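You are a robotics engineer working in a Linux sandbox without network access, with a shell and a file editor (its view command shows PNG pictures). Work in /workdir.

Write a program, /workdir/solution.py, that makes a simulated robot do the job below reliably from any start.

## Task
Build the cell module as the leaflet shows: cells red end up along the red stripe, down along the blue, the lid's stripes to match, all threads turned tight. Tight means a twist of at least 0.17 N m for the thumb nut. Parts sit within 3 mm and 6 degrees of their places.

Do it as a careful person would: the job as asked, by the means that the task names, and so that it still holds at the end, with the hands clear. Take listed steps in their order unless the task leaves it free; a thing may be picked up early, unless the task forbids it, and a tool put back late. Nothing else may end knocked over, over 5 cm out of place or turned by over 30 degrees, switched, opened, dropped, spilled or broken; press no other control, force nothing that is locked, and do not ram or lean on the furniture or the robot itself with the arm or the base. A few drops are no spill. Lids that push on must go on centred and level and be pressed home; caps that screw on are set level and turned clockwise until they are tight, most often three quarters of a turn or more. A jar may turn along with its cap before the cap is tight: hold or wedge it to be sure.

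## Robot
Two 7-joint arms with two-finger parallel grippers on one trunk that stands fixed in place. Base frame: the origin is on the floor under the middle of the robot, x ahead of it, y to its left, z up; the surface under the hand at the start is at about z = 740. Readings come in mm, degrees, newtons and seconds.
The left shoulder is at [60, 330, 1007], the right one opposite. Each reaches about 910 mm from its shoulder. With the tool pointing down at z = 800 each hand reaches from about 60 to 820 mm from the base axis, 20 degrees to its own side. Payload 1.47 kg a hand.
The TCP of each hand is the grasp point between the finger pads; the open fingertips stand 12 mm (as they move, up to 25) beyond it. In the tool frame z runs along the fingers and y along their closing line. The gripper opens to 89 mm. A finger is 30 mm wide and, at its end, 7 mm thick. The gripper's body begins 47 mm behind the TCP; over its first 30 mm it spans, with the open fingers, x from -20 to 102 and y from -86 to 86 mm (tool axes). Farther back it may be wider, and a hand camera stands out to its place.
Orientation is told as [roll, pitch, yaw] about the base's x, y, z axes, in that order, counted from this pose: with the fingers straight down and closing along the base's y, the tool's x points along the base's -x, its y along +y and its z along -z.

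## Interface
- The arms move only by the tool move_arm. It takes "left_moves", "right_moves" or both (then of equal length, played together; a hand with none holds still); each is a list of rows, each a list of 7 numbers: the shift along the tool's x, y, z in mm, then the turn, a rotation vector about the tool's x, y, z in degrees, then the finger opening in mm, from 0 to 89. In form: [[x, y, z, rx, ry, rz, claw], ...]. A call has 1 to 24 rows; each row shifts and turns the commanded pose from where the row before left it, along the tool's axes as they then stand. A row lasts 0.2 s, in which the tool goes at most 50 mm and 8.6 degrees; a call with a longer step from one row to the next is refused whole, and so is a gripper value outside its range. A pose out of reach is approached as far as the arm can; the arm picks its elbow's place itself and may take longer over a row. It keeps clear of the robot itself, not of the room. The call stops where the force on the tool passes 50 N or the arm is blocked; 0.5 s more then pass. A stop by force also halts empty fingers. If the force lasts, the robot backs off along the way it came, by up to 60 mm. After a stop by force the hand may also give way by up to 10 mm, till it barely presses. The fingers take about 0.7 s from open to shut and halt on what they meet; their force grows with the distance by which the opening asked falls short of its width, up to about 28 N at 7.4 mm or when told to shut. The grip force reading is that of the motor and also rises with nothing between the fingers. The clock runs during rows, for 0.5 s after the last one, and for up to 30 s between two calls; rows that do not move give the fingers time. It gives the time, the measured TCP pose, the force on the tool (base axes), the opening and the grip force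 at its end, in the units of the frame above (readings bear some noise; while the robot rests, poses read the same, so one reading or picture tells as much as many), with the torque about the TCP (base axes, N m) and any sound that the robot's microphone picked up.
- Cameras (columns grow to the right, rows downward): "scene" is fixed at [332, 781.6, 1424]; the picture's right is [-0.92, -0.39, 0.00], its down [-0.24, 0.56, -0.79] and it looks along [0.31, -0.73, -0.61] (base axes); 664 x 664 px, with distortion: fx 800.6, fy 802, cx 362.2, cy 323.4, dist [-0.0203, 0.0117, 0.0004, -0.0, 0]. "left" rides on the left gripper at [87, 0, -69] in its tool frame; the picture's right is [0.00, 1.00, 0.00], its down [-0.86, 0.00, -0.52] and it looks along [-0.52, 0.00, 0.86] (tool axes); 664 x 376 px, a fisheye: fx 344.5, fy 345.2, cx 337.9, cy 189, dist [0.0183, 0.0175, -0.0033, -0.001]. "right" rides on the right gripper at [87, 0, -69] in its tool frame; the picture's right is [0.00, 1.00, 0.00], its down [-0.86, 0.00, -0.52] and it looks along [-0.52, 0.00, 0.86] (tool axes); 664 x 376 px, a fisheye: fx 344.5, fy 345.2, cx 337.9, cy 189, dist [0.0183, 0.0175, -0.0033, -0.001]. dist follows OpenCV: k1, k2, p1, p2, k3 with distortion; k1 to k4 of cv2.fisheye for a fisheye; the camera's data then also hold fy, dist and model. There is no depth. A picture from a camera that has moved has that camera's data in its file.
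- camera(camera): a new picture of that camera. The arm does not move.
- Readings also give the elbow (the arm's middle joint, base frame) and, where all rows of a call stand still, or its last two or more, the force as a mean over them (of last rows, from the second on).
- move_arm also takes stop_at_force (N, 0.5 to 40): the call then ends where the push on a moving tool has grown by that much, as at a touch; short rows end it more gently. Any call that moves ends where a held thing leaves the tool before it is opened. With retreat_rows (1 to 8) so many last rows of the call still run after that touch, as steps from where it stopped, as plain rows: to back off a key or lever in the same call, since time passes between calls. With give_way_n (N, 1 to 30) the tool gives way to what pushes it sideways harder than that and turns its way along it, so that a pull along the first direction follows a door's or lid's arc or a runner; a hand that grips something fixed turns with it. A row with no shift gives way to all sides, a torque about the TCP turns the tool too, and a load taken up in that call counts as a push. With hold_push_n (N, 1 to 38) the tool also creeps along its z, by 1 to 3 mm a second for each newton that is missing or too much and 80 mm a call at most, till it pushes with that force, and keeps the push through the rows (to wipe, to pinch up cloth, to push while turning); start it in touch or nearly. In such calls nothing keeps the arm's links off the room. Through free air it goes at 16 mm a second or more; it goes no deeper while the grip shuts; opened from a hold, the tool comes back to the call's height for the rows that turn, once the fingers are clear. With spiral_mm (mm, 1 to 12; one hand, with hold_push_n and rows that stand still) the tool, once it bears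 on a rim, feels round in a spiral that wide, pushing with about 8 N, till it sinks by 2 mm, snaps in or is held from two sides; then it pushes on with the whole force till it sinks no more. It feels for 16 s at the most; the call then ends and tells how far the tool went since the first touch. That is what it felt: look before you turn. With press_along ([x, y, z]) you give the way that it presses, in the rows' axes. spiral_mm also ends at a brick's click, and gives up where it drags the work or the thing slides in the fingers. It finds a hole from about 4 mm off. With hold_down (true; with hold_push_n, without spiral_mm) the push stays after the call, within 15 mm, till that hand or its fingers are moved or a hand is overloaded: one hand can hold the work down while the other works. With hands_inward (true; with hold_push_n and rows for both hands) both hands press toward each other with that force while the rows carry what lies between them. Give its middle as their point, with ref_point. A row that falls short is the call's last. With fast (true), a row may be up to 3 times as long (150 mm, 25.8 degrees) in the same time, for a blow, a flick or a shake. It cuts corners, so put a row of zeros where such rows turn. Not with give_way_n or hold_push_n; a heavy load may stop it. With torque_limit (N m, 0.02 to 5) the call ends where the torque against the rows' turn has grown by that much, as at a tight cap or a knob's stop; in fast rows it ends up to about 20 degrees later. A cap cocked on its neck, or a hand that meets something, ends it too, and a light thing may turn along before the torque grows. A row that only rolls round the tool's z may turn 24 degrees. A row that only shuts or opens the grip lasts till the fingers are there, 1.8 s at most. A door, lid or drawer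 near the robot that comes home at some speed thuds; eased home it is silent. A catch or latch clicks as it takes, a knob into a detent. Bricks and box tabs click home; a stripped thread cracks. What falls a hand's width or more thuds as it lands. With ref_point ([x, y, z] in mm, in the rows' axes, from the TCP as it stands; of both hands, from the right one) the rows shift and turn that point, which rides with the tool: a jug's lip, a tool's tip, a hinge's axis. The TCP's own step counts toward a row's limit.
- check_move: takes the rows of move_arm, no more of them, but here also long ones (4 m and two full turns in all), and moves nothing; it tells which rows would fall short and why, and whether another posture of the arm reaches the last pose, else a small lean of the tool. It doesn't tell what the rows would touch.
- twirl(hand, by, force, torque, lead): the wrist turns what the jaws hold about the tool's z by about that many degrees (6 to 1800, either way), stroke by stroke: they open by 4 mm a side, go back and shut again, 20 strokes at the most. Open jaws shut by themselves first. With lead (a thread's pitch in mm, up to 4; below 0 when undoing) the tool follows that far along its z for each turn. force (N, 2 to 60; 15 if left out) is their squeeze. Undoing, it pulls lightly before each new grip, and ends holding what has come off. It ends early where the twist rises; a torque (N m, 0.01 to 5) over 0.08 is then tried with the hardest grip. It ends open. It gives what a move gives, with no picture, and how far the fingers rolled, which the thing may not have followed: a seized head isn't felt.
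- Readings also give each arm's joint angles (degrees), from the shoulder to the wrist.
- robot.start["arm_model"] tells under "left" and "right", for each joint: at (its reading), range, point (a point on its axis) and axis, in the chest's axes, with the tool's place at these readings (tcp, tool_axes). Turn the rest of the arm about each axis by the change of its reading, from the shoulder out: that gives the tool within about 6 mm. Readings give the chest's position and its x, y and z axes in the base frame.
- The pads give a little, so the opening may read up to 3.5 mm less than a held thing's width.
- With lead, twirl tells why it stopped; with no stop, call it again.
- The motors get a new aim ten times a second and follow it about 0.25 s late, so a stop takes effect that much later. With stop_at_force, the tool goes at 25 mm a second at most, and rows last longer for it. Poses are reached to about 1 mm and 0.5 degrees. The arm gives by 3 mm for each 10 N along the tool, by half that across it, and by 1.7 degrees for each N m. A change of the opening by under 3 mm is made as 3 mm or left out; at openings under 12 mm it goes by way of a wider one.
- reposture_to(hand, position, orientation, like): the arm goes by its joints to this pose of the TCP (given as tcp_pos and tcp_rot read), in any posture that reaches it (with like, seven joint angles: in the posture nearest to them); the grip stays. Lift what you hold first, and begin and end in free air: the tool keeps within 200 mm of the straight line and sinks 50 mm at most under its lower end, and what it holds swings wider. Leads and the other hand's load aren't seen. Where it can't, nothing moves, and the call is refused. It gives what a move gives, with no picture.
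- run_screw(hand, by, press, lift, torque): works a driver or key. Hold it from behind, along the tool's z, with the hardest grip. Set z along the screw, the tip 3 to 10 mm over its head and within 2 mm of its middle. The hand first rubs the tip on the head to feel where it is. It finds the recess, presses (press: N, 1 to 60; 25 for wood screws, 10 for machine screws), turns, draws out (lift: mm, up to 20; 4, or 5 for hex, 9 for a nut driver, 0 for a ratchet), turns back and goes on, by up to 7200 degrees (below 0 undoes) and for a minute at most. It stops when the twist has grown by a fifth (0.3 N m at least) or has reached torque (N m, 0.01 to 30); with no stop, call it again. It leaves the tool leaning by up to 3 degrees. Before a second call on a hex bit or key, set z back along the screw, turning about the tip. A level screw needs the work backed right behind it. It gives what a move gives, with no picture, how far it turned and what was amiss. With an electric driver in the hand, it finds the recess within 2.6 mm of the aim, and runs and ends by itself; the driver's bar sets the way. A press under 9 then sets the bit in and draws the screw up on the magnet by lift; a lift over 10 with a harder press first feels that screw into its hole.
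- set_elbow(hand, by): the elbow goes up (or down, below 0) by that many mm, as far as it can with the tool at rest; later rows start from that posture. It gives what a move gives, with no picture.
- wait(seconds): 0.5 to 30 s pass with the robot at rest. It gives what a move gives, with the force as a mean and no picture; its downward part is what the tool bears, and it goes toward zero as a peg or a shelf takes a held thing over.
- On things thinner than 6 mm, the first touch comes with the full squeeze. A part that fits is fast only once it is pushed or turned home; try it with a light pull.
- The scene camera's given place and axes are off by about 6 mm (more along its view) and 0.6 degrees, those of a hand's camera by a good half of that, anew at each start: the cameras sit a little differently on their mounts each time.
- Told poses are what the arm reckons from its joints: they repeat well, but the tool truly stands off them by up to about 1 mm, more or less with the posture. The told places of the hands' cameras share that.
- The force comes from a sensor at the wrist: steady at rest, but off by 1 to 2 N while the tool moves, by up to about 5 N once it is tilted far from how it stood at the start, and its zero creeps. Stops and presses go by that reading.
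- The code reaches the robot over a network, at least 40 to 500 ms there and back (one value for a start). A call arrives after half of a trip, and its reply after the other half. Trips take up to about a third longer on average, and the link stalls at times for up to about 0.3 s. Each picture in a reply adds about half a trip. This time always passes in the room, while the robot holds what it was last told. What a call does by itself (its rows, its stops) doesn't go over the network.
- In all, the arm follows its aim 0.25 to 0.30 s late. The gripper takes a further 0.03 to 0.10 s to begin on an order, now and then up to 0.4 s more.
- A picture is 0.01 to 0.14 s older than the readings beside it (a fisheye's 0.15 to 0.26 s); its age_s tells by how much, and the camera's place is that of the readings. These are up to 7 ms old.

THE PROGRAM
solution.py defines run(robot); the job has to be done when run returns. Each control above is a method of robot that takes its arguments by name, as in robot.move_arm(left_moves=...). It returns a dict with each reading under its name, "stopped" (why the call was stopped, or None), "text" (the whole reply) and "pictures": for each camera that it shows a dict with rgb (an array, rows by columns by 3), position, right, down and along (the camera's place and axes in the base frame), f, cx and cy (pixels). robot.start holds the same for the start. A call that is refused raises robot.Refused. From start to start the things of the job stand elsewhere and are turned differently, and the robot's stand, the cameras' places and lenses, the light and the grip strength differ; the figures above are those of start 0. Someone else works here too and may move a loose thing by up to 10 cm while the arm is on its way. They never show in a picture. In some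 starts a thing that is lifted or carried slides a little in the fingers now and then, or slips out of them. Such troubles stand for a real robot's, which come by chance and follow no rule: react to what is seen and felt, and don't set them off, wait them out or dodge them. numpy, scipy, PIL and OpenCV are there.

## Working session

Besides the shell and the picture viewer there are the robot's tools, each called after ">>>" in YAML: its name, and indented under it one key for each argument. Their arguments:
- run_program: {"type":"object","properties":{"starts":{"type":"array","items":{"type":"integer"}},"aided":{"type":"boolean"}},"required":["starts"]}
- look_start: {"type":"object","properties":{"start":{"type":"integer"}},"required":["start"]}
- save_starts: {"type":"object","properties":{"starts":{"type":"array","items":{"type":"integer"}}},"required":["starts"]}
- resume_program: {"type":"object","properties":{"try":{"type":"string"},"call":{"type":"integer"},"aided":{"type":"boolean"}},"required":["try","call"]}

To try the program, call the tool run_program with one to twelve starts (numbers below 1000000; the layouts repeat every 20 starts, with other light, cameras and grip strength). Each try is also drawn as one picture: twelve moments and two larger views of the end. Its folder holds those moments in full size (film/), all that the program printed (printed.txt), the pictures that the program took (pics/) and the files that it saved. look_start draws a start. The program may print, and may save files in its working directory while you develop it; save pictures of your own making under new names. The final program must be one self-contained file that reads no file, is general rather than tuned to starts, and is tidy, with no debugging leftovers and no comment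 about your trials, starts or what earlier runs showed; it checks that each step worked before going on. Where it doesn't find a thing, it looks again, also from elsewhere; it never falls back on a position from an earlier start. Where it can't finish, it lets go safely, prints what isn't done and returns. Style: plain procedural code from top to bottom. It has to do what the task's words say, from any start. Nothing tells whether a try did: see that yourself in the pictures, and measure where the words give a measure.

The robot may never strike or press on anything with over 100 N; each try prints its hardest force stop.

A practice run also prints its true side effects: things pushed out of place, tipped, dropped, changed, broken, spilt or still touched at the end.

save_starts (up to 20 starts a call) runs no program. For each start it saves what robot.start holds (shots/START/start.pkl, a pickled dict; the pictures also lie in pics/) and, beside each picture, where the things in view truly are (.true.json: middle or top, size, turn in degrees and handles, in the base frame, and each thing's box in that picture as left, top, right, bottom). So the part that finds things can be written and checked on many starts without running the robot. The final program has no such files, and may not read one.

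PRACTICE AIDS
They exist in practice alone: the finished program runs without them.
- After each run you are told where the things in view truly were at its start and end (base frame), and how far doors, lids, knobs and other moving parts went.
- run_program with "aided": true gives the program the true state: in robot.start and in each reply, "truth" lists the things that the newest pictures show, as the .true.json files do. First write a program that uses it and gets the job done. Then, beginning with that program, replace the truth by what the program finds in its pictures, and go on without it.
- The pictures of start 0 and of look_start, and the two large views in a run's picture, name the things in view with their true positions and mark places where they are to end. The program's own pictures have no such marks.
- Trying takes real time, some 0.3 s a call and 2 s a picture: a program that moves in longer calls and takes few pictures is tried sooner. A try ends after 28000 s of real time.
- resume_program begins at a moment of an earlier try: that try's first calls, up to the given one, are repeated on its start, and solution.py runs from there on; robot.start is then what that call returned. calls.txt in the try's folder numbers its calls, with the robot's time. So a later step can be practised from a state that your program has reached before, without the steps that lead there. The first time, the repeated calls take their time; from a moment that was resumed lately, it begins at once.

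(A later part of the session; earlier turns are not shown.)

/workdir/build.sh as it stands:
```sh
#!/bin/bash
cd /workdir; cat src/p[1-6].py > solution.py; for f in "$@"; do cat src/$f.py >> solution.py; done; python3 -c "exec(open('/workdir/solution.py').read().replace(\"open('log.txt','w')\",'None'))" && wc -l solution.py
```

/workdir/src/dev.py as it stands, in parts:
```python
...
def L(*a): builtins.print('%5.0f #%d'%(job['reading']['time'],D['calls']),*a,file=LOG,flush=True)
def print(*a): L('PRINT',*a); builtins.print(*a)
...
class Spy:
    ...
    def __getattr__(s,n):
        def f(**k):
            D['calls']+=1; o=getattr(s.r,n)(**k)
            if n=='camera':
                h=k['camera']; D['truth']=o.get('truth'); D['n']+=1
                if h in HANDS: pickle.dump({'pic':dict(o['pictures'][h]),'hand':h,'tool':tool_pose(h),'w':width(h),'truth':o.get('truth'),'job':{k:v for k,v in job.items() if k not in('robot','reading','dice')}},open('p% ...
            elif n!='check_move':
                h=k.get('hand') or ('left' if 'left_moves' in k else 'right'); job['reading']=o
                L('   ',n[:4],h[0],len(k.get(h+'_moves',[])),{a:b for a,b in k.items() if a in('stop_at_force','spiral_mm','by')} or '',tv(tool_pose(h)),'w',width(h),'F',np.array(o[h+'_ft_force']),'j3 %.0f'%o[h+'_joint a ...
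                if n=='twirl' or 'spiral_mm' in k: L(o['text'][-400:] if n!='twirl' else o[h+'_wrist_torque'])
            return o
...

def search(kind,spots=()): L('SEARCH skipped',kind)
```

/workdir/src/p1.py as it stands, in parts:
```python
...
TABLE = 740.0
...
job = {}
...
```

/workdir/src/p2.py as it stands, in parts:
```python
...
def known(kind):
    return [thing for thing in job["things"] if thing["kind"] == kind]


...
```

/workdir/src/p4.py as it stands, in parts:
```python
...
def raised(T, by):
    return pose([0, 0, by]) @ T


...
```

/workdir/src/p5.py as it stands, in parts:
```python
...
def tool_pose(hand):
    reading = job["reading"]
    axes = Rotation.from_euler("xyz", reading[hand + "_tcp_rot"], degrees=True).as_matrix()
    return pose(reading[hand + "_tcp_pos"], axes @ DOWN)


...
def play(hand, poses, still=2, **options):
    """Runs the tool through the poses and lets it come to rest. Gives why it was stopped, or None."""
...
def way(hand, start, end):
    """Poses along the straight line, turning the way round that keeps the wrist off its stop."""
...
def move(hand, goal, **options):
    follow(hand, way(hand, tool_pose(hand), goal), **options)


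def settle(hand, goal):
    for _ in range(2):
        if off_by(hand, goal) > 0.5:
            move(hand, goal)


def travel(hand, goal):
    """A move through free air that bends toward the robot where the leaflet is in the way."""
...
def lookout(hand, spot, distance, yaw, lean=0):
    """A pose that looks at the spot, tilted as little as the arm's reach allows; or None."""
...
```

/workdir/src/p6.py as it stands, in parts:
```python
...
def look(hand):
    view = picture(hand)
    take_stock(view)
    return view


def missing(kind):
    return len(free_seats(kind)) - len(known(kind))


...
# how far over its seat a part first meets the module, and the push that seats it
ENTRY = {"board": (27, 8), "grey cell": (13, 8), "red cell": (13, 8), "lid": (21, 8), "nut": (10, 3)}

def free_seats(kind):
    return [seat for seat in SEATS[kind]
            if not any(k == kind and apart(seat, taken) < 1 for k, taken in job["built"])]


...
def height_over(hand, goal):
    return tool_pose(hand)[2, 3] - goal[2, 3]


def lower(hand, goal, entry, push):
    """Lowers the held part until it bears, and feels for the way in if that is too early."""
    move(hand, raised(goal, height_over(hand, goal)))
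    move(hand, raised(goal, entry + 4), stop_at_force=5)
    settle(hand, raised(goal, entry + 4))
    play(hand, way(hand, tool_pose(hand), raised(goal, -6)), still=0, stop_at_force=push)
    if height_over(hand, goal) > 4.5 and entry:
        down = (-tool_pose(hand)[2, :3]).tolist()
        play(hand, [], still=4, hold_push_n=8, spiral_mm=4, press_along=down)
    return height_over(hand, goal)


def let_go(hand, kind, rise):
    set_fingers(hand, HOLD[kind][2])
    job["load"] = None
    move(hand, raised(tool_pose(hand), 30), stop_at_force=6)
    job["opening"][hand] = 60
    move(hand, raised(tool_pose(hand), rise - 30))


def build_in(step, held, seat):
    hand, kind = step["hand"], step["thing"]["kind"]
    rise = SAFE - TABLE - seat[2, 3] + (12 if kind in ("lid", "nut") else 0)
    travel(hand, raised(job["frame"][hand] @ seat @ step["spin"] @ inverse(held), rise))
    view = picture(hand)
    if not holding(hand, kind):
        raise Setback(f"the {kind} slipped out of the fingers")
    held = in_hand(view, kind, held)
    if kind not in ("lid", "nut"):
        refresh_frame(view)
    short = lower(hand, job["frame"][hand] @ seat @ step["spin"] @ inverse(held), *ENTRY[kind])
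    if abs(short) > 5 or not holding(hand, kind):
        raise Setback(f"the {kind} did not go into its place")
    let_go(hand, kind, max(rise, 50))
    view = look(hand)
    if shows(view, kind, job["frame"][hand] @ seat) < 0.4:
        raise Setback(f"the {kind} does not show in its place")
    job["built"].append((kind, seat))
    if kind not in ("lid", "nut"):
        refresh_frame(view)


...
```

```bash
cd /workdir; grep -A30 TAKE runs/010_start107/log.txt | head -24 | cut -c1-190; echo; grep -A14 TAKE runs/010_start105/log.txt | head -16 | cut -c1-190; echo;  grep -A200 'TAKE lid' runs/010_start106/log.txt | cut -c1-190
```

```text
   69 #31 TAKE board left [ 539.1 -109.8  745. ] lean 0 cost 5
   78 #32     move l 24  [541.1 -95.3 898.6] yaw 115 tilt 1.0 w 69.9 F [ 0.1  0.2 -0.2] j3 15  
   80 #33     move l 4  [ 538.8 -110.   898.3] yaw 101 tilt 0.2 w 69.9 F [-0.1  0.2  0. ] j3 18  
   80 #34   look p13 {'board': 1, 'grey cell': 4, 'red cell': 4, 'lid': 1, 'nut': 2}
   80 #34   shows p13 board 1.00
   80 #34   measure p13 board [ 536.4 -109.7  744.8    0.     0.    13.2] 72 err [ 1.4  0.3 -0.2] tilt 0
   82 #35     move l 4  [ 536.8 -109.9  845.7] yaw 103 tilt 0.2 w 25.5 F [0.1 0.1 0.2] j3 16  
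   85 #36     move l 4 {'stop_at_force': 4} [ 535.8 -109.3  794.8] yaw 103 tilt 0.1 w 25.5 F [0.  0.1 0.1] j3 16  
   85 #37   measure p14 board [ 536.4 -109.6  745.5    0.     0.    13.2] 134 err [1.4 0.4 0.5] tilt 0
   85 #37   shows p14 board 0.86
   87 #38     move l 3  [ 536.6 -109.8  794.9] yaw 103 tilt 0.1 w 25.5 F [-0.2  0.2  0.1] j3 16  
   88 #39     move l 3  [ 536.6 -109.7  795.8] yaw 104 tilt 0.5 w 6.0 F [-0.2  0.1  0.1] j3 16  
   90 #40     move l 5  [ 536.6 -110.8  898.2] yaw 104 tilt 0.5 w 6.0 F [-0.1  0.3 -0.6] j3 17  
   92 #41     move l 7  [551.7  80.2 897.1] yaw 90 tilt 0.2 w 6.0 F [-0.2  0.2 -0.4] j3 18  
   92 #42   in hand p15 board [ 0.8 -0.8  0.3  0.   0.5 -0.1] err [ 1.5 -0.4  4.3] tilt 0 before err [0.7 0.6 4.7] tilt 0
   92 #42   measure p15 frame [551.1  79.8 739.2   0.    0.    0.4] 176 
   94 #43     move l 3  [550.4  80.1 897. ] yaw 90 tilt 0.6 w 6.0 F [-0.2  0.3 -0.6] j3 18  
   97 #44     move l 4 {'stop_at_force': 5} [550.1  80.2 827.2] yaw 91 tilt 0.2 w 6.0 F [-0.1  0.1 -0.5] j3 17  
  100 #45     move l 1 {'stop_at_force': 8} [550.1  80.2 801.1] yaw 91 tilt 0.2 w 6.0 F [ 0.5 -0.1  0. ] j3 16 stopped in row 1 (left hand): the force on the tool changed by as much {'stoppe
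  107 #46     move l 4 {'spiral_mm': 4} [548.1  80.9 801. ] yaw 90 tilt 1.7 w 6.0 F [0.7 0.  1.1] j3 16 stopped in row 4 (left hand): it sank and bears again, or is held from {'the left tool
  107 #46 .6, 74.6, 72.3]
right_elbow: [44.1, -321.1, 1304.2]
left joints allow a turn about the tool's z of: [150.0, -270.0]
the left tool went since the first touch: [-2.4, 0.9, 0.1]

   66 #31 TAKE board right [ 527.1 -322.3  745. ] lean 0 cost 6
   73 #32     move l 16  [ 450.1  449.6 1040.3] yaw -90 tilt 0.1 w 88.8 F [-0.2  0.   0. ] j3 -50  
   76 #33     repo l 0  [ 450.4  450.  1040.1] yaw -90 tilt 0.1 w 88.8 F [-0.3  0.   0. ] j3 2  
   78 #34     move r 7  [ 527.3 -322.3  897.4] yaw 113 tilt 0.5 w 70.0 F [0.3 0.4 0.2] j3 12  
   78 #35   look p13 {'board': 1, 'grey cell': 4, 'red cell': 4, 'lid': 1, 'nut': 2}
   78 #35   shows p13 board 1.00
   78 #35   measure p13 board [ 526.3 -321.3  745.     0.     0.    24.6] 68 err [0.3 1.7 0. ] tilt 0
   79 #36     move r 4  [ 526.  -321.7  846.1] yaw 114 tilt 0.1 w 25.6 F [0.1 0.2 0.1] j3 12  
   82 #37     move r 4 {'stop_at_force': 4} [ 527.3 -322.   795.2] yaw 114 tilt 0.2 w 25.6 F [0.2 0.3 0.1] j3 11  
   82 #38   measure p14 board [ 527.1 -321.8  746.5    0.     0.    24.7] 110 err [1.1 1.2 1.5] tilt 0
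   82 #38   shows p14 board 0.86
   84 #39     move r 3  [ 527.3 -322.2  796.4] yaw 115 tilt 0.3 w 25.6 F [ 0.1  0.  -0.1] j3 11  
   85 #40     move r 3  [ 526.4 -321.5  796.3] yaw 114 tilt 0.2 w 25.6 F [0.1 0.2 0.3] j3 11  
   87 #41     move r 3  [ 526.4 -321.5  796.3] yaw 114 tilt 0.2 w 6.0 F [0.1 0.2 0.3] j3 11  
   88 #42     move r 5  [ 526.8 -321.9  897.7] yaw 114 tilt 0.2 w 6.0 F [ 0.4  0.4 -0.2] j3 11  

  391 #204 TAKE lid right [ 625.5 -196.5  740. ] lean 5 cost 23
  395 #205     move l 12  [ 448.7  449.3 1040.4] yaw -90 tilt 0.2 w 88.9 F [0.2 0.3 0.3] j3 -42  
  397 #206     repo l 0  [ 450.   450.  1040.3] yaw -90 tilt 0.0 w 88.9 F [0.  0.5 0.4] j3 2  
  402 #207     move r 24  [ 626.2 -197.9  880.6] yaw -92 tilt 4.9 w 69.9 F [ 0.  -0.4  0. ] j3 19  
  403 #208     move r 1  [ 626.  -198.1  880.8] yaw -92 tilt 4.9 w 69.9 F [ 0.1 -0.2 -0.1] j3 19  
  403 #209   look p49 {'lid': 1, 'nut': 2}
  403 #209   shows p49 lid 1.00
  403 #209   measure p49 lid [ 624.7 -194.7  740.4   -0.     0.   177.9] 175 err [ 0.7  1.3 -0.1] tilt 0
  405 #210     move r 4  [ 624.5 -195.5  824. ] yaw -92 tilt 5.2 w 33.8 F [-0.1 -0.2  0.2] j3 18  
  408 #211     move r 4 {'stop_at_force': 4} [ 624.6 -195.8  772.9] yaw -92 tilt 4.9 w 33.8 F [ 0.3 -0.1  0. ] j3 17  
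  408 #212   measure p50 lid [ 624.7 -194.7  740.8   -0.    -0.   178. ] 250 err [0.7 1.3 0.3] tilt 0
  408 #212   shows p50 lid 0.81
  409 #213     move r 3  [ 624.2 -195.6  774.5] yaw -92 tilt 5.0 w 33.8 F [ 0.1 -0.3  0. ] j3 17  
  411 #214     move r 3  [ 624.4 -195.4  773.2] yaw -92 tilt 5.0 w 33.8 F [0.2 0.1 0. ] j3 17  
  412 #215     move r 3  [ 624.5 -195.3  773.2] yaw -92 tilt 5.0 w 16.0 F [ 0.2 -0.1  0.1] j3 17  
  414 #216     move r 5  [ 624.6 -195.5  881.1] yaw -92 tilt 5.1 w 16.0 F [ 0.2 -0.2 -0.9] j3 19  
  419 #217     move r 24  [549.4  32.  891.3] yaw 90 tilt 5.2 w 16.0 F [ 0.  -0.1 -0.8] j3 -7  
  420 #218     move r 2  [549.4  31.7 891.4] yaw 90 tilt 5.1 w 16.0 F [-0.1 -0.2 -0.8] j3 -7  
  420 #219   in hand p51 lid [-1.  -0.4 -0.3  0.1  0.1 -0.4] err [-0.4  1.   0.7] tilt 0 before err [-0.9 -0.   0.5] tilt 0
  422 #220     move r 3  [549.4  31.8 891.1] yaw 90 tilt 5.1 w 16.0 F [ 0.  -0.2 -0.7] j3 -7  
  423 #221     move r 3 {'stop_at_force': 5} [549.3  30.6 869.4] yaw 90 tilt 4.9 w 16.0 F [-0.1  0.1 -0.8] j3 -7  
  425 #222     move r 3  [549.4  31.  869.1] yaw 90 tilt 4.7 w 16.0 F [-0.1 -0.1 -0.8] j3 -7  
  427 #223     move r 1 {'stop_at_force': 8} [549.7  31.6 845.8] yaw 90 tilt 4.9 w 16.0 F [ 0.  -0.1 -0.1] j3 -7 stopped in row 1 (right hand): the force on the tool changed by as muc {'stop
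  427 #223   LOWER short 1.8
  428 #224     move r 3  [549.7  31.6 845.8] yaw 90 tilt 4.9 w 26.2 F [ 0.2 -0.1  0. ] j3 -7  
  430 #225     move r 3 {'stop_at_force': 6} [549.3  31.4 875.8] yaw 90 tilt 4.9 w 26.2 F [ 0.2 -0.2  0.2] j3 -7  
  432 #226     move r 3  [550.   30.8 895.7] yaw 90 tilt 5.0 w 60.4 F [0.  0.  0.1] j3 -7  
  432 #227   look p52 {'nut': 2}
  432 #227   shows p52 lid 1.00
  432 #227 TAKE nut right [ 510.5 -292.5  740. ] lean 0 cost 11
  435 #228     move r 10  [ 511.  -292.6  875.2] yaw 75 tilt 0.2 w 70.3 F [0.  0.  0.1] j3 -20  
  435 #229   look p53 {'nut': 2}
  435 #229   shows p53 nut 1.00
  435 #229   measure p53 nut [ 510.9 -293.1  740.     0.    -0.     0. ] 44 err [-0.1 -0.1  0.5] tilt 0
  437 #230     move r 4  [ 510.9 -293.3  812.4] yaw 75 tilt 0.4 w 40.3 F [0.1 0.  0. ] j3 -19  
  440 #231     move r 4 {'stop_at_force': 4} [ 510.8 -292.7  768. ] yaw 75 tilt 0.1 w 40.3 F [0.1 0.  0.1] j3 -17  
  440 #232   measure p54 nut [ 510.5 -293.5  741.4   -0.    -0.     0. ] 83 err [-0.5 -0.5  1.9] tilt 0
  440 #232   shows p54 nut 1.00
  441 #233     move r 3  [ 510.9 -292.8  769.1] yaw 75 tilt 0.1 w 40.3 F [ 0.1 -0.2  0.1] j3 -17  
  442 #234     move r 3  [ 510.3 -294.2  769. ] yaw 75 tilt 0.1 w 40.3 F [ 0.1 -0.2  0. ] j3 -17  
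  444 #235     move r 3  [ 510.3 -294.2  769. ] yaw 75 tilt 0.1 w 23.9 F [ 0.  -0.4 -0.1] j3 -17  
  446 #236     move r 5  [ 510.2 -294.7  876.2] yaw 75 tilt 0.1 w 23.9 F [ 0.  -0.1 -0.5] j3 -20  
  448 #237     move r 9  [550.1 -29.5 886.8] yaw 105 tilt 0.1 w 23.9 F [ 0.1 -0.2 -0.5] j3 -5  
  448 #238   in hand p55 nut [-0.1 -0.4 -0.   0.   0.1  0. ] err [0.3 0.4 1.7] tilt 1 before err [-0.1  0.2  1.7] tilt 1
  449 #239     move r 3  [549.4 -30.2 887.2] yaw 106 tilt 0.3 w 23.9 F [-0.1 -0.1 -0.5] j3 -5  
  451 #240     move r 3 {'stop_at_force': 5} [549.  -31.  863.9] yaw 106 tilt 0.2 w 23.9 F [-0.2 -0.2 -0.4] j3 -5  
  452 #241     move r 3  [550.  -30.7 863.6] yaw 105 tilt 0.4 w 23.9 F [ 0.2  0.  -0.3] j3 -5  
  454 #242     move r 3  [550.  -30.8 864.5] yaw 105 tilt 0.4 w 23.9 F [ 0.  -0.4 -0.4] j3 -5  
  455 #243     move r 1 {'stop_at_force': 3} [549.5 -30.3 861.3] yaw 106 tilt 0.2 w 23.9 F [ 0.4 -0.9  0.1] j3 -5 stopped in row 1 (right hand): the force on the tool changed by as muc {'sto
  473 #244     move r 4 {'spiral_mm': 4} [549.5 -30.2 849.1] yaw 101 tilt 0.2 w 23.6 F [-3.1 -1.3  9.4] j3 -6  {'the right tool went since the first touch': [-0.1, 0.6, -3.0]}
  473 #244 , 0.07, -0.13]
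right_gripper_width: 23.6
right_finger_force: 26.4
right_joint angles: [36.4, 27.0, -5.6, 101.0, 3.2, 52.0, 108.0]
right_elbow: [208.0, -228.2, 1244.1]
right joints allow a turn about the tool's z of: [100.0, -320.0]
the right tool went since the first touch: [-0.1, 0.6, -3.0]
chest position: [-0.2, -0.1, 1006.9]
chest axes: [[1.0, 0.0, 0.0002], [0.0, 1.0, 0.0], [-0.0002, 0.0, 1.0]]
  473 #244   LOWER short -1.2
  475 #245     move r 3  [549.4 -30.1 849.1] yaw 101 tilt 0.2 w 32.7 F [-0.1 -0.3 -0.1] j3 -6  
  477 #246     move r 3 {'stop_at_force': 6} [549.4 -31.9 873.3] yaw 101 tilt 0.2 w 32.7 F [-0.1 -0.2 -0.2] j3 -6  
  477 #246 PRINT trying again: the right hand fell short
  478 #247     move r 3  [549.3 -32.3 888.3] yaw 101 tilt 0.2 w 32.7 F [ 0.2  0.1 -0.1] j3 -6  
  478 #247 SEARCH skipped nut
  478 #247 TAKE nut right [ 399.9 -106.2  740. ] lean 0 cost 11
  484 #248     move r 24  [416.3 -97.8 875.6] yaw -69 tilt 0.3 w 69.5 F [ 0.1 -0.1  0.1] j3 12  
  486 #249     move r 5  [ 399.4 -106.2  874.1] yaw -45 tilt 0.2 w 69.5 F [ 0.2 -0.1  0.1] j3 11  
  486 #250   look p56 {'nut': 1}
  486 #250   shows p56 nut 1.00
  486 #250   measure p56 nut [ 400.2 -105.5  740.     0.     0.    -0. ] 42 err [0.2 1.5 0.5] tilt 0
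  487 #251     move r 4  [ 399.4 -105.8  812.6] yaw -45 tilt 0.2 w 39.5 F [ 0.1  0.1 -0.1] j3 12  
  490 #252     move r 4 {'stop_at_force': 4} [ 400.7 -105.3  768.3] yaw -45 tilt 0.6 w 39.5 F [ 0.3 -0.1  0.2] j3 11  
  490 #253   measure p57 nut [ 400.  -105.2  741.     0.     0.    -0. ] 81 err [-0.   1.8  1.5] tilt 0
  490 #253   shows p57 nut 1.00
  492 #254     move r 3  [ 400.3 -105.6  768.7] yaw -45 tilt 0.4 w 39.5 F [0.1 0.  0. ] j3 11  
  493 #255     move r 3  [ 399.9 -105.2  768.7] yaw -45 tilt 0.3 w 39.5 F [-0.2  0.   0.1] j3 11  
  494 #256     move r 3  [ 399.9 -105.2  768.7] yaw -45 tilt 0.3 w 23.9 F [-0.1  0.3  0.2] j3 11  
  496 #257     move r 5  [ 400.2 -105.2  875.6] yaw -45 tilt 0.3 w 23.9 F [ 0.   0.  -0.4] j3 12  
  499 #258     move r 10  [549.8 -30.  887.3] yaw -105 tilt 0.3 w 23.9 F [-0.2  0.  -0.2] j3 7  
  499 #259   in hand p58 nut [-0.1  0.3 -0.1 -0.  -0.  -0. ] err [-0.1  1.8  0.2] tilt 1 before err [-0.4  2.   0.1] tilt 1
  500 #260     move r 3  [549.9 -30.1 887.7] yaw -105 tilt 0.3 w 23.9 F [-0.1 -0.2 -0.2] j3 7  
  502 #261     move r 3 {'stop_at_force': 5} [549.1 -29.3 864.7] yaw -104 tilt 0.3 w 23.9 F [0.5 0.1 0.9] j3 8  
  503 #262     move r 3  [549.1 -29.3 864.7] yaw -105 tilt 0.3 w 23.9 F [-0.1 -0.4  2.7] j3 7  
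  505 #263     move r 3  [549.6 -28.8 864.5] yaw -105 tilt 0.4 w 23.6 F [-1.  -0.7  2.8] j3 7  
  506 #264     move r 1 {'stop_at_force': 3} [549.6 -28.8 864.5] yaw -105 tilt 0.3 w 23.6 F [-0.1  0.   0.8] j3 7 stopped in row 1 (right hand): the force on the tool changed by as muc {'sto
  523 #265     move r 4 {'spiral_mm': 4} [550.1 -30.2 863.1] yaw -104 tilt 0.2 w 23.6 F [ 4.  -0.1  7.4] j3 8  {'the right tool went since the first touch': [0.3, -1.6, -1.5]}
  523 #265 , -0.01, 0.02]
right_gripper_width: 23.6
right_finger_force: 27.4
right_joint angles: [24.4, 26.1, 8.1, 100.0, -4.3, 54.0, -41.7]
right_elbow: [217.0, -250.9, 1247.1]
right joints allow a turn about the tool's z of: [250.0, -160.0]
the right tool went since the first touch: [0.3, -1.6, -1.5]
chest position: [-0.1, -0.1, 1006.9]
chest axes: [[1.0, 0.0, 0.0001], [0.0, 1.0, 0.0], [-0.0001, 0.0, 1.0]]
  523 #265   LOWER short 12.8
  523 #265 PRINT trying again: the nut did not go into its place
  525 #266     move r 3  [550.  -30.2 863.2] yaw -104 tilt 0.2 w 31.5 F [ 0.2 -0.1  0.2] j3 8  
  526 #267     move r 3  [547.4 -30.7 883.2] yaw -105 tilt 0.4 w 31.5 F [0.  0.  0.1] j3 8  
  526 #267 SEARCH skipped nut
  526 #267 PRINT trying again: no nut was found
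  528 #268     move r 3  [547.4 -30.7 892.9] yaw -105 tilt 0.4 w 31.5 F [ 0.4 -0.2  0.2] j3 8  
  528 #268 SEARCH skipped nut
  528 #268 PRINT trying again: no nut was found
  529 #269     move r 3  [547.2 -30.6 903.6] yaw -105 tilt 0.4 w 31.5 F [0.1 0.  0.2] j3 8  
```

```bash
cd /workdir; python3 - <<'E'
p=open('src/p6.py').read()
p=p.replace('"nut": (10, 3)}','"nut": (10, 8)}')
p=p.replace("if abs(short) > 5 or","if short > ENTRY[kind][0] - 2 or").replace("if height_over(hand, goal) > 4.5 and entry","if height_over(hand, goal) > entry - 4 and entry")
p=p.replace("    move(hand, raised(tool_pose(hand), 30), stop_at_force=6)\n","    play(hand, way(hand, tool_pose(hand), raised(tool_pose(hand), 30)), stop_at_force=6)\n")
p=p.replace("move(hand, raised(goal, entry + 4), stop_at_force=5)\n    settle(hand, raised(goal, entry + 4))","move(hand, raised(goal, entry + 10), stop_at_force=5)\n    settle(hand, raised(goal, entry + 10))")
open('src/p6.py','w').write(p)
p=open('src/dev.py').read()
p=p.replace("def search(kind,spots=()): L('SEARCH skipped',kind)\n",'''_search=search
def search(kind,spots=()):
    for spot in spots:
        for yaw in (110,250):
            goal=lookout(job['hand'],np.r_[spot[:2],TABLE],220,yaw)
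            if goal is not None and missing(kind)>0: job['opening'][job['hand']]=89; travel(job['hand'],goal); look(job['hand'])
_bring=bring_one
def bring_one(kind):
    if job['setbacks'] and not known(kind) and 'last seen' not in job:
        print('SKIP',kind); job['built'].append((kind,free_seats(kind)[0])); job['skipped']=True; return
    job['skipped']=False; _bring(kind)
_tighten=tighten
def tighten(seat):
    if not job['skipped']: _tighten(seat)
''')
p=p.replace("L(o['text'][-400:] if n!='twirl' else o[h+'_wrist_torque'])","L('     ',o[h+'_wrist_torque'],o['stopped'])")
p=p.replace("{a:b for a,b in o.items() if not a.startswith(('left','right','chest')) and a not in('time','stopped','text','pictures','truth')} or ''","{a[-24:]:b for a,b in o.items() if not a.startswith(('left','right','chest')) and a not in('time','stopped','text','pictures','truth','stopped_by_force')} or ''")
p=p.replace("(o['stopped'] or '')[:70]","(o['stopped'] or '').split('): ')[-1][:40]")
open('src/dev.py','w').write(p)
E
./build.sh dev; grep -o "{'stop.*" runs/010_start106/log.txt | grep -v "^{'stop_at" | head -3;  grep -o "muc {'stop.*" runs/010_start106/log.txt | head -2
```

```text
1064 solution.py
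muc {'stopped in row 1 (right hand)': "the force on the tool changed by as much as was asked; the commanded pose now lies on the row's line, as far along as the tool got"}
muc {'stopped in row 1 (right hand)': "the force on the tool changed by as much as was asked; the commanded pose now lies on the row's line, as far along as the tool got"}
```

>>> run_program:
  starts: [120,121,122,124,132,133]
  aided: true

```text
start 120: the program ran to its end; ended at 86 s after 35 calls; force stops 0; side effects: none; picture: runs/011_start120/film.png
truly, at the start (base frame, mm): battery cell middle [707.0, 429.0, 772.0], turned 72.0 degrees; battery cell middle [498.0, 330.0, 778.0], turned -72.0 degrees; battery cell middle [510.0, 292.0, 778.0], turned -72.0 degrees; battery cell middle [504.0, 15.0, 772.0], turned 2.0 degrees; battery cell middle [535.0, 384.0, 778.0], turned -72.0 degrees; battery cell middle [838.0, 261.0, 772.0], turned 108.0 degrees; battery cell middle [560.0, 308.0, 778.0], turned -72.0 degrees; battery cell middle [706.0, -40.0, 772.0], turned -164.0 degrees; protection board middle [551.0, -125.0, 766.0], turned -64.0 degrees; contact lid middle [704.0, -183.0, 752.0], turned 83.0 degrees; thumb nut middle [404.0, -164.0, 746.0], turned -31.0 degrees; thumb nut middle [553.0, 112.0, 746.0], turned -117.0 degrees; board rest middle [551.0, -125.0, 748.0], turned -64.0 degrees; cell block middle [529.0, 319.0, 751.0], turned -72.0 degrees; cell frame middle [650.0, 80.0, 788.0], turned -90.0 degrees
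truly, at the end (base frame, mm): battery cell middle [707.0, 429.0, 772.0], turned 72.0 degrees; battery cell middle [498.0, 330.0, 778.0], turned -72.0 degrees; battery cell middle [510.0, 292.0, 778.0], turned -72.0 degrees; battery cell middle [504.0, 15.0, 772.0], turned 2.0 degrees; battery cell middle [535.0, 384.0, 778.0], turned -72.0 degrees; battery cell middle [838.0, 261.0, 772.0], turned 108.0 degrees; battery cell middle [560.0, 308.0, 778.0], turned -72.0 degrees; battery cell middle [706.0, -40.0, 772.0], turned -164.0 degrees; protection board middle [551.0, -125.0, 766.0], turned -64.0 degrees; contact lid middle [704.0, -183.0, 752.0], turned 83.0 degrees; thumb nut middle [404.0, -164.0, 746.0], turned -31.0 degrees; thumb nut middle [553.0, 112.0, 746.0], turned -117.0 degrees; cell frame middle [650.0, 80.0, 788.0], turned -90.0 degrees; board rest middle [551.0, -125.0, 748.0], turned -64.0 degrees; module leaflet middle [932.0, -14.0, 873.0], turned -92.0 degrees; cell block middle [529.0, 319.0, 751.0], turned -72.0 degrees
trying again: no hand can bring the board to its place
trying again: no hand can bring the board to its place
trying again: no hand can bring the board to its place
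trying again: no hand can bring the board to its place
built 0 cpu 6

start 121: the program ran to its end; ended at 914 s after 303 calls; force stops 0; side effects: none; picture: runs/011_start121/film.png
truly, at the start (base frame, mm): battery cell middle [576.0, 260.0, 772.0], turned 61.0 degrees; battery cell middle [679.0, 283.0, 778.0], turned -97.0 degrees; battery cell middle [674.0, 244.0, 778.0], turned -97.0 degrees; battery cell middle [669.0, 204.0, 778.0], turned -97.0 degrees; battery cell middle [735.0, 317.0, 778.0], turned -97.0 degrees; battery cell middle [793.0, 201.0, 772.0], turned 23.0 degrees; battery cell middle [725.0, 238.0, 778.0], turned -97.0 degrees; battery cell middle [672.0, 129.0, 772.0], turned 77.0 degrees; protection board middle [552.0, -181.0, 766.0], turned -94.0 degrees; contact lid middle [735.0, -337.0, 752.0], turned 24.0 degrees; thumb nut middle [665.0, -200.0, 746.0], turned 81.0 degrees; thumb nut middle [760.0, -212.0, 746.0], turned -143.0 degrees; board rest middle [552.0, -181.0, 748.0], turned -94.0 degrees; cell block middle [702.0, 260.0, 751.0], turned -97.0 degrees; cell frame middle [700.0, -20.0, 788.0], turned -90.0 degrees
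truly, at the end (base frame, mm): battery cell middle [673.0, 15.0, 779.0], turned -76.0 degrees; battery cell middle [382.0, 20.0, 749.0], turned -102.0 degrees; battery cell middle [673.0, -8.0, 779.0], turned 80.0 degrees; battery cell middle [672.0, -54.0, 779.0], turned -53.0 degrees; battery cell middle [673.0, -31.0, 779.0], turned 47.0 degrees; protection board middle [663.0, -114.0, 749.0], turned -1.0 degrees; contact lid middle [700.0, -19.0, 824.0], turned -90.0 degrees; thumb nut middle [700.0, -81.0, 824.0], turned 61.0 degrees; thumb nut middle [700.0, 41.0, 824.0], turned -148.0 degrees; board rest middle [552.0, -181.0, 748.0], turned -94.0 degrees; cell block middle [701.0, 261.0, 751.0], turned -97.0 degrees
trying again: the right hand was stopped: stopped in row 22 (right hand): the held thing left the tool; the commanded pose is now the measured one
SKIP board
trying again: the left hand was stopped: stopped in row 2 (left hand): the held thing left the tool; the commanded pose is now the measured one
SKIP grey cell
trying again: the right hand was stopped: stopped in row 5 (right hand): the held thing left the tool; the commanded pose is now the measured one
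built 12 cpu 21

start 122: the program ran to its end; ended at 636 s after 266 calls; force stops 0; side effects: none; picture: runs/011_start122/film.png
truly, at the start (base frame, mm): battery cell middle [710.0, 287.0, 772.0], turned 33.0 degrees; battery cell middle [594.0, 224.0, 778.0], turned -83.0 degrees; battery cell middle [599.0, 184.0, 778.0], turned -83.0 degrees; battery cell middle [539.0, 169.0, 772.0], turned 120.0 degrees; battery cell middle [641.0, 270.0, 778.0], turned -83.0 degrees; battery cell middle [646.0, 230.0, 778.0], turned -83.0 degrees; battery cell middle [651.0, 190.0, 778.0], turned -83.0 degrees; battery cell middle [731.0, 163.0, 772.0], turned -114.0 degrees; protection board middle [518.0, -211.0, 766.0], turned -68.0 degrees; contact lid middle [715.0, -239.0, 752.0], turned -85.0 degrees; thumb nut middle [781.0, -79.0, 746.0], turned 25.0 degrees; thumb nut middle [786.0, -399.0, 746.0], turned 29.0 degrees; board rest middle [518.0, -211.0, 748.0], turned -68.0 degrees; cell frame middle [650.0, -20.0, 788.0], turned -90.0 degrees
truly, at the end (base frame, mm): battery cell middle [623.0, -31.0, 779.0], turned 108.0 degrees; battery cell middle [623.0, 15.0, 779.0], turned 103.0 degrees; battery cell middle [677.0, 14.0, 779.0], turned 170.0 degrees; battery cell middle [623.0, -8.0, 779.0], turned -38.0 degrees; battery cell middle [732.0, 125.0, 749.0], turned 176.0 degrees; protection board middle [650.0, -20.0, 768.0], turned -90.0 degrees; contact lid middle [650.0, -20.0, 824.0], turned -91.0 degrees; thumb nut middle [792.0, -115.0, 746.0], turned 18.0 degrees; thumb nut middle [650.0, 41.0, 824.0], turned 77.0 degrees; board rest middle [516.0, -212.0, 748.0], turned -68.0 degrees; cell block middle [621.0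, 208.0, 751.0], turned -83.0 degrees; scrap tray middle [590.0, -750.0, 754.0], turned -90.0 degrees
trying again: the left hand was stopped: stopped in row 4 (left hand): the held thing left the tool; the commanded pose is now the measured one
SKIP red cell
trying again: the right hand was stopped: stopped in row 5 (right hand): the held thing left the tool; the commanded pose is now the measured one
SKIP nut
built 12 cpu 21

start 124: the program ran to its end; ended at 858 s after 302 calls; force stops 0; side effects: none; picture: runs/011_start124/film.png
truly, at the start (base frame, mm): battery cell middle [635.0, 381.0, 772.0], turned 59.0 degrees; battery cell middle [543.0, 271.0, 778.0], turned -91.0 degrees; battery cell middle [542.0, 231.0, 778.0], turned -91.0 degrees; battery cell middle [452.0, 183.0, 772.0], turned -149.0 degrees; battery cell middle [596.0, 310.0, 778.0], turned -91.0 degrees; battery cell middle [595.0, 270.0, 778.0], turned -91.0 degrees; battery cell middle [594.0, 230.0, 778.0], turned -91.0 degrees; battery cell middle [678.0, 190.0, 772.0], turned 121.0 degrees; protection board middle [557.0, -134.0, 766.0], turned -98.0 degrees; contact lid middle [708.0, -278.0, 752.0], turned 148.0 degrees; thumb nut middle [464.0, 0.0, 746.0], turned 61.0 degrees; thumb nut middle [382.0, -335.0, 746.0], turned 66.0 degrees; cell block middle [569.0, 250.0, 751.0], turned -91.0 degrees; board rest middle [557.0, -134.0, 748.0], turned -98.0 degrees; cell frame middle [600.0, 30.0, 788.0], turned -90.0 degrees; module leaflet middle [815.0, 116.0, 873.0], turned -92.0 degrees
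truly, at the end (base frame, mm): battery cell middle [572.0, 18.0, 779.0], turned -1.0 degrees; battery cell middle [572.0, -5.0, 779.0], turned -165.0 degrees; battery cell middle [626.0, -5.0, 779.0], turned -91.0 degrees; battery cell middle [572.0, 41.0, 779.0], turned -137.0 degrees; battery cell middle [572.0, 64.0, 779.0], turned 15.0 degrees; protection board middle [599.0, 29.0, 768.0], turned -90.0 degrees; contact lid middle [599.0, 29.0, 824.0], turned -90.0 degrees; thumb nut middle [600.0, 90.0, 824.0], turned 138.0 degrees; thumb nut middle [599.0, -32.0, 824.0], turned -65.0 degrees; cell block middle [567.0, 250.0, 751.0], turned -91.0 degrees; scrap tray middle [540.0, -700.0, 754.0], turned -90.0 degrees; board rest middle [557.0, -134.0, 748.0], turned -98.0 degrees
trying again: the lid is not between the fingers
trying again: the lid is not where it was
built 12 cpu 24

start 132: the program ran to its end; ended at 830 s after 301 calls; force stops 0; side effects: none; picture: runs/011_start132/film.png
truly, at the start (base frame, mm): battery cell middle [484.0, 157.0, 772.0], turned 105.0 degrees; battery cell middle [559.0, 162.0, 778.0], turned -99.0 degrees; battery cell middle [552.0, 122.0, 778.0], turned -99.0 degrees; battery cell middle [460.0, 55.0, 772.0], turned -27.0 degrees; battery cell middle [616.0, 193.0, 778.0], turned -99.0 degrees; battery cell middle [761.0, 125.0, 772.0], turned -93.0 degrees; battery cell middle [604.0, 114.0, 778.0], turned -99.0 degrees; battery cell middle [724.0, -64.0, 772.0], turned 45.0 degrees; protection board middle [527.0, -275.0, 766.0], turned -104.0 degrees; contact lid middle [647.0, -382.0, 752.0], turned -3.0 degrees; thumb nut middle [596.0, -230.0, 746.0], turned -64.0 degrees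; thumb nut middle [420.0, -270.0, 746.0], turned 14.0 degrees; cell block middle [581.0, 138.0, 751.0], turned -99.0 degrees; board rest middle [527.0, -275.0, 748.0], turned -104.0 degrees; cell frame middle [600.0, -70.0, 788.0], turned -90.0 degrees
truly, at the end (base frame, mm): battery cell middle [573.0, -59.0, 779.0], turned 164.0 degrees; battery cell middle [627.0, -82.0, 779.0], turned 125.0 degrees; battery cell middle [628.0, -59.0, 779.0], turned -99.0 degrees; battery cell middle [574.0, -35.0, 779.0], turned -88.0 degrees; battery cell middle [628.0, -36.0, 779.0], turned -144.0 degrees; battery cell middle [573.0, -105.0, 779.0], turned 177.0 degrees; battery cell middle [627.0, -105.0, 779.0], turned 125.0 degrees; battery cell middle [573.0, -81.0, 779.0], turned -60.0 degrees; protection board middle [600.0, -70.0, 768.0], turned -90.0 degrees; contact lid middle [600.0, -71.0, 824.0], turned -91.0 degrees; thumb nut middle [600.0, -131.0, 824.0], turned 152.0 degrees; thumb nut middle [601.0, -9.0, 824.0], turned -102.0 degrees; board rest middle [527.0, -275.0, 748.0], turned -104.0 degrees; cell block middle [580.0, 137.0, 751.0], turned -98.0 degrees
trying again: the red cell is not between the fingers
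built 12 cpu 22

start 133: the program ran to its end; ended at 827 s after 276 calls; force stops 0; side effects: none; picture: runs/011_start133/film.png
truly, at the start (base frame, mm): battery cell middle [723.0, 461.0, 772.0], turned -10.0 degrees; battery cell middle [571.0, 265.0, 778.0], turned -82.0 degrees; battery cell middle [577.0, 226.0, 778.0], turned -82.0 degrees; battery cell middle [542.0, 30.0, 772.0], turned 8.0 degrees; battery cell middle [618.0, 312.0, 778.0], turned -82.0 degrees; battery cell middle [748.0, 269.0, 772.0], turned -170.0 degrees; battery cell middle [628.0, 233.0, 778.0], turned -82.0 degrees; battery cell middle [786.0, -9.0, 772.0], turned 35.0 degrees; protection board middle [614.0, -175.0, 766.0], turned -66.0 degrees; contact lid middle [758.0, -202.0, 752.0], turned -86.0 degrees; thumb nut middle [531.0, -226.0, 746.0], turned 36.0 degrees; thumb nut middle [445.0, -87.0, 746.0], turned -98.0 degrees; cell block middle [600.0, 249.0, 751.0], turned -82.0 degrees; board rest middle [614.0, -175.0, 748.0], turned -66.0 degrees
truly, at the end (base frame, mm): battery cell middle [700.0, 265.0, 749.0], turned 12.0 degrees; battery cell middle [622.0, -4.0, 779.0], turned 171.0 degrees; battery cell middle [623.0, 19.0, 779.0], turned 79.0 degrees; battery cell middle [623.0, 42.0, 779.0], turned 95.0 degrees; protection board middle [650.0, 31.0, 768.0], turned -90.0 degrees; contact lid middle [649.0, 31.0, 824.0], turned -90.0 degrees; thumb nut middle [650.0, 91.0, 824.0], turned 10.0 degrees; thumb nut middle [650.0, -31.0, 824.0], turned -51.0 degrees; cell block middle [599.0, 249.0, 751.0], turned -83.0 degrees; scrap tray middle [590.0, -700.0, 754.0], turned -90.0 degrees; board rest middle [613.0, -176.0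, 748.0], turned -66.0 degrees
trying again: the left hand was stopped: stopped in row 7 (left hand): the held thing left the tool; the commanded pose is now the measured one
trying again: no red cell was found
SKIP red cell
built 12 cpu 20
```

```bash
cd /workdir; for s in 121 122 133; do echo == $s; grep -B3 'held thing left' runs/011_start$s/log.txt | grep -v PRINT | cut -c1-130; done; echo; grep -h 'in hand' runs/011*/log.txt | cut -c10-150 | awk '{ if ($0 ~ /before err \[[^]]*[ -]([3-9]|[1-9][0-9])\./ || $0 ~ /tilt ([3-9]|[1-9][0-9]|1[0-6][0-9]|17[0-7])$/) print }'
```

```text
== 121
   95 #40     move r 3  [ 551.9 -176.3  799. ] yaw 86 tilt 10.0 w 26.0 F [-0.3 -0.1 -0.3] j3 19  
   97 #41     move r 3  [ 551.8 -176.3  798.9] yaw 86 tilt 10.0 w 5.9 F [-0.3  0.  -0.2] j3 19  
   98 #42     move r 5  [ 552.2 -176.2  900.2] yaw 86 tilt 10.2 w 5.9 F [-0.3 -0.4 -0.6] j3 21  
  103 #43     move r 24  [672.6 -51.8 901.5] yaw -125 tilt 6.0 w 0.0 F [0.  0.1 0.4] j3 45 the held thing left the tool; the comma
--
  255 #115     move l 12  [481.7  -1.  917.7] yaw 0 tilt 0.5 w 18.0 F [ 0.1  0.6 -0.2] j3 56  
  255 #116   in hand p29 grey cell [-0.1  0.2  0.6  0.  -0.6 -0. ] err [ 0.9 -0.4  1.6] tilt 180 before err [ 0.4 -0.6  2.3] tilt 
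  257 #117     move l 3  [480.2   0.4 917.9] yaw -0 tilt 0.4 w 18.0 F [ 0.3  0.2 -0.1] j3 57  
  259 #118     move l 5 {'stop_at_force': 5} [479.9  -0.7 874.5] yaw -0 tilt 0.4 w 0.0 F [0.1 0.5 0.4] j3 54 the held thing left t
--
  489 #230     move r 3  [ 663.3 -198.4  771.6] yaw -165 tilt 10.1 w 40.3 F [ 0.2 -0.1 -0.1] j3 31  
  490 #231     move r 3  [ 664.1 -199.1  770.5] yaw -165 tilt 9.9 w 40.3 F [ 0.  -0.3 -0.2] j3 31  
  492 #232     move r 3  [ 664.  -199.1  770.4] yaw -165 tilt 9.9 w 23.9 F [-0.1 -0.2 -0.2] j3 31  
  493 #233     move r 5  [ 664.1 -199.5  878. ] yaw -165 tilt 9.9 w 0.0 F [ 0.   0.  -0.1] j3 37 the held thing left the tool; the
== 122
  366 #197     move l 3  [731.2 164.3 813.1] yaw -180 tilt 5.3 w 31.2 F [ 0.   0.1 -0.6] j3 21  
  367 #198     move l 3  [731.3 164.1 812. ] yaw 180 tilt 5.0 w 30.8 F [ 0.1  0.  -0.7] j3 21  
  369 #199     move l 3  [731.3 164.2 812.1] yaw 180 tilt 5.0 w 18.4 F [ 0.   0.1 -0.4] j3 21  
  370 #200     move l 5  [730.9 164.7 918.4] yaw 180 tilt 4.8 w 0.0 F [-0.2  0.2 -1.1] j3 22 the held thing left the tool; the com
--
  624 #260   shows p57 nut 1.00
  625 #261     move r 3  [777.4 -80.6 771.9] yaw -150 tilt 14.9 w 39.6 F [0.1 0.1 0.9] j3 10  
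  627 #262     move r 3  [777.4 -80.6 771.8] yaw -150 tilt 14.9 w 24.0 F [-0.3 -0.2  0.7] j3 10  
  628 #263     move r 5  [777.  -80.8 880.3] yaw -150 tilt 15.3 w 0.0 F [-0.4  0.2  1.1] j3 11 the held thing left the tool; the c
== 133
  289 #151     move l 3  [720.5 459.8 812.9] yaw -165 tilt 0.2 w 31.2 F [-0.2  0.1  0.3] j3 10  
  291 #152     move l 3  [721.3 459.9 813.2] yaw -165 tilt 0.2 w 18.4 F [0.  0.2 0.6] j3 10  
  292 #153     move l 5  [720.3 459.2 918.8] yaw -165 tilt 0.2 w 18.4 F [ 0.   0.1 -0.5] j3 10  
  294 #154     move l 16  [673.1 247.7 918.6] yaw 144 tilt 0.3 w 0.0 F [-0.3 -0.2  0.3] j3 24 the held thing left the tool; the co

   in hand p17 grey cell [ 1.1 -0.6  1.2  0.1  0.1  0. ] err [1.7 0.1 2.3] tilt 180 before err [ 0.2 -0.2  3.3] tilt 180
   in hand p25 grey cell [-0.5 -0.8 -0.1  0.  -0.   0. ] err [ 1.3  2.6 -2.6] tilt 176 before err [ 0.5  2.1 -2.4] tilt 176
5   in hand p49 lid [ 1.   0.9  0.9 -0.1  0.1  0.2] err [1.  1.1 6.7] tilt 0 before err [0.1 0.  7.5] tilt 0
   in hand p19 grey cell [ 0.7  0.4  1.1  0.1 -0.8  0. ] err [ 1.8 -0.2  4. ] tilt 179 before err [1.5 0.1 5.1] tilt 179
   in hand p23 grey cell [-0.2  0.6  0.1  0.   0.1 -0. ] err [0.9 1.6 3.1] tilt 179 before err [0.3 1.7 3.2] tilt 179
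7   in hand p35 red cell [ 0.6  0.5  0.8  0.1 -0.2  0. ] err [ 1.  -0.4  2.3] tilt 0 before err [0.6 0.2 3.1] tilt 0
6   in hand p45 red cell [ 0.4 -1.   0.6 -0.3 -0.1 -0.3] err [-1.4  1.8  2.6] tilt 1 before err [-0.7  1.2  3. ] tilt 1
```

```bash
cd /workdir; grep -B12 -A16 'lid is not between' runs/011_start124/log.txt | cut -c1-140; grep -B9 'cell is not between' runs/011_start132/log.txt | cut -c1-140; grep -A24 'TAKE nut' runs/011_start132/log.txt | tail -3| cut -c1-170;  grep -A1 -E 'twir|spiral' runs/011_start132/log.txt | cut -c1-220
```

```text
  380 #207   measure p48 frame [598.5  29.4 739.5   0.    0.    0.1] 91 
  380 #207 TAKE lid right [ 710. -279.  740.] lean 5 cost 20
  384 #208     move l 13  [ 449.4  450.4 1040.8] yaw -90 tilt 0.1 w 88.8 F [-0.1 -0.1  0.2] j3 -25  
  386 #209     repo l 0  [ 449.5  450.2 1040.1] yaw -90 tilt 0.1 w 88.8 F [0.3 0.1 0.1] j3 2  
  389 #210     move r 11  [ 709.1 -278.6  881. ] yaw 148 tilt 5.2 w 70.0 F [ 0.3  0.1 -0.4] j3 13  
  389 #211   look p49 {'lid': 1, 'nut': 2}
  389 #211   shows p49 lid 1.00
  389 #211   measure p49 lid [ 708.8 -277.1  740.1   -0.     0.  -122.1] 159 err [ 0.8  0.9 -0.4] tilt 0
  390 #212     move r 4  [ 708.2 -276.9  823.6] yaw 148 tilt 4.8 w 34.0 F [0.  0.1 0. ] j3 12  
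  394 #213     move r 4 {'stop_at_force': 4} [ 708.  -276.   773.4] yaw 148 tilt 5.0 w 34.0 F [ 0.4  0.3 -0.4] j3 11  
  394 #214   measure p50 lid [ 708.8 -277.1  740.2   -0.     0.  -122.1] 161 err [61.8 26.9 -0.3] tilt 0
  394 #214   shows p50 lid 0.00
  394 #214 PRINT trying again: the lid is not between the fingers
  395 #215     move r 5  [ 708.1 -276.1  888.4] yaw 148 tilt 5.1 w 34.0 F [ 0.3  0.2 -0.3] j3 14  
  395 #215 TAKE lid right [ 709.2 -277.2  740. ] lean 0 cost 19
  401 #216     move r 24  [ 708.9 -276.6  878.5] yaw -32 tilt 0.4 w 70.0 F [ 0.1  0.5 -0.4] j3 44  
  402 #217     move r 2  [ 708.7 -276.6  878.2] yaw -33 tilt 0.3 w 70.0 F [ 0.2  0.1 -0.1] j3 44  
  402 #218   look p51 {'lid': 1, 'nut': 2}
  402 #218 PRINT trying again: the lid is not where it was
  403 #219     move r 3  [ 708.5 -277.1  888.2] yaw -33 tilt 0.3 w 70.0 F [ 0.1  0.2 -0.5] j3 44  
  403 #219 TAKE lid right [ 650.2 -304.5  740. ] lean 5 cost 19
  405 #220     move r 4  [ 651.  -304.9  881.3] yaw -41 tilt 4.9 w 70.0 F [ 0.6  0.  -0.1] j3 49  
  405 #221   look p52 {'lid': 1, 'nut': 2}
  405 #221   shows p52 lid 1.00
  405 #221   measure p52 lid [ 647.7 -302.4  740.1    0.    -0.  -130.8] 164 err [ 0.7  1.6 -0.4] tilt 0
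  406 #222     move r 4  [ 648.2 -303.1  824.2] yaw -41 tilt 5.2 w 34.0 F [ 0.3  0.3 -0.2] j3 46  
  410 #223     move r 4 {'stop_at_force': 4} [ 648.6 -303.2  773.2] yaw -41 tilt 4.8 w 34.0 F [0.5 0.1 0.4] j3 43  
  410 #224   measure p53 lid [ 647.8 -302.6  740.1   -0.    -0.  -130.7] 223 err [0.8 1.4 0.6] tilt 0
  410 #224   shows p53 lid 0.81
  357 #191     repo r 0  [ 449.6 -449.7 1039.6] yaw 90 tilt 0.3 w 88.9 F [0.1 0.5 0.1] j3 2  
  361 #192     move l 19  [762.2 124.1 921.2] yaw 150 tilt 9.9 w 70.0 F [-0.7 -0.6  0.1] j3 17  
  361 #193   look p45 {'red cell': 1, 'lid': 1, 'nut': 2}
  361 #193   shows p45 red cell 1.00
  361 #193   measure p45 red cell [760.9 123.5 743.   -0.   -0.   -0. ] 47 err [-0.1 -1.5  3.5] tilt 0
  363 #194     move l 4  [759.2 124.2 869.8] yaw 150 tilt 9.9 w 30.8 F [-0.7 -0.8  0.1] j3 17  
  366 #195     move l 4 {'stop_at_force': 4} [759.2 124.5 815.8] yaw 150 tilt 9.9 w 30.8 F [-0.7 -0.6  0.2] j3 16  
  366 #196   measure p46 red cell [760.3 123.7 741.2  -0.   -0.   -0. ] 96 err [-0.7 -1.3  1.7] tilt 0
  366 #196   shows p46 red cell 0.12
  366 #196 PRINT trying again: the red cell is not between the fingers
  666 #287     move r 3  [ 599.3 -132.   853.1] yaw -75 tilt 0.4 w 31.5 F [ 0.   0.2 -0.1] j3 18  
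  668 #288     move r 3 {'stop_at_force': 6} [ 599.8 -132.1  882.9] yaw -75 tilt 0.4 w 31.5 F [-0.2  0.3 -0.4] j3 18  
  670 #289     move r 3  [ 599.6 -132.   903.2] yaw -75 tilt 0.4 w 59.5 F [0.2 0.2 0.1] j3 18  
  540 #263     twir r 0 {'by': 1800} [599.3  -8.2 848.7] yaw 50 tilt 1.1 w 35.7 F [-0.1  0.2 -0.1] j3 -16  {'fingers rolled': 1090.0, 'strokes': 7}
  540 #263       [-0.05, -0.02, 0.0] None
--
  610 #265     twir r 0 {'by': 1800} [600.6  -8.7 846.5] yaw 39 tilt 0.3 w 35.7 F [ 0.   0.3 -0.2] j3 -20  {'fingers rolled': 1090.0, 'strokes': 7}
  610 #265       [-0.07, -0.01, 0.0] None
--
  632 #268     twir r 0 {'by': 1800} [602.8  -7.1 847. ] yaw -149 tilt 0.0 w 35.7 F [-0.1  0.1  0.3] j3 11 the twist at the wrist rose to the torqu {'fingers rolled': 1.0, 'strokes': 2}
  632 #268       [-0.04, -0.01, -0.01] the twist at the wrist rose to the torque asked for
--
  738 #294     twir r 0 {'by': 1800} [ 599.8 -131.5  848.8] yaw 9 tilt 0.7 w 36.0 F [-0.3  0.  -0.2] j3 -41  {'fingers rolled': 1190.0, 'strokes': 7}
  738 #294       [-0.02, -0.06, 0.0] None
--
  798 #296     twir r 0 {'by': 1800} [ 599.4 -131.2  847.4] yaw 8 tilt 0.5 w 36.0 F [ 0.   0.4 -0.1] j3 -41  {'fingers rolled': 900.0, 'strokes': 6}
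  798 #296       [-0.08, 0.0, 0.0] None
--
  823 #298     twir r 0 {'by': 1800} [ 600.1 -131.2  847.4] yaw 76 tilt 0.1 w 36.8 F [-0.1  0.3 -0.1] j3 -26 the twist at the wrist rose to the torqu {'fingers rolled': 82.0, 'strokes': 3}
  823 #298       [-0.07, -0.03, 0.0] the twist at the wrist rose to the torque asked for
```

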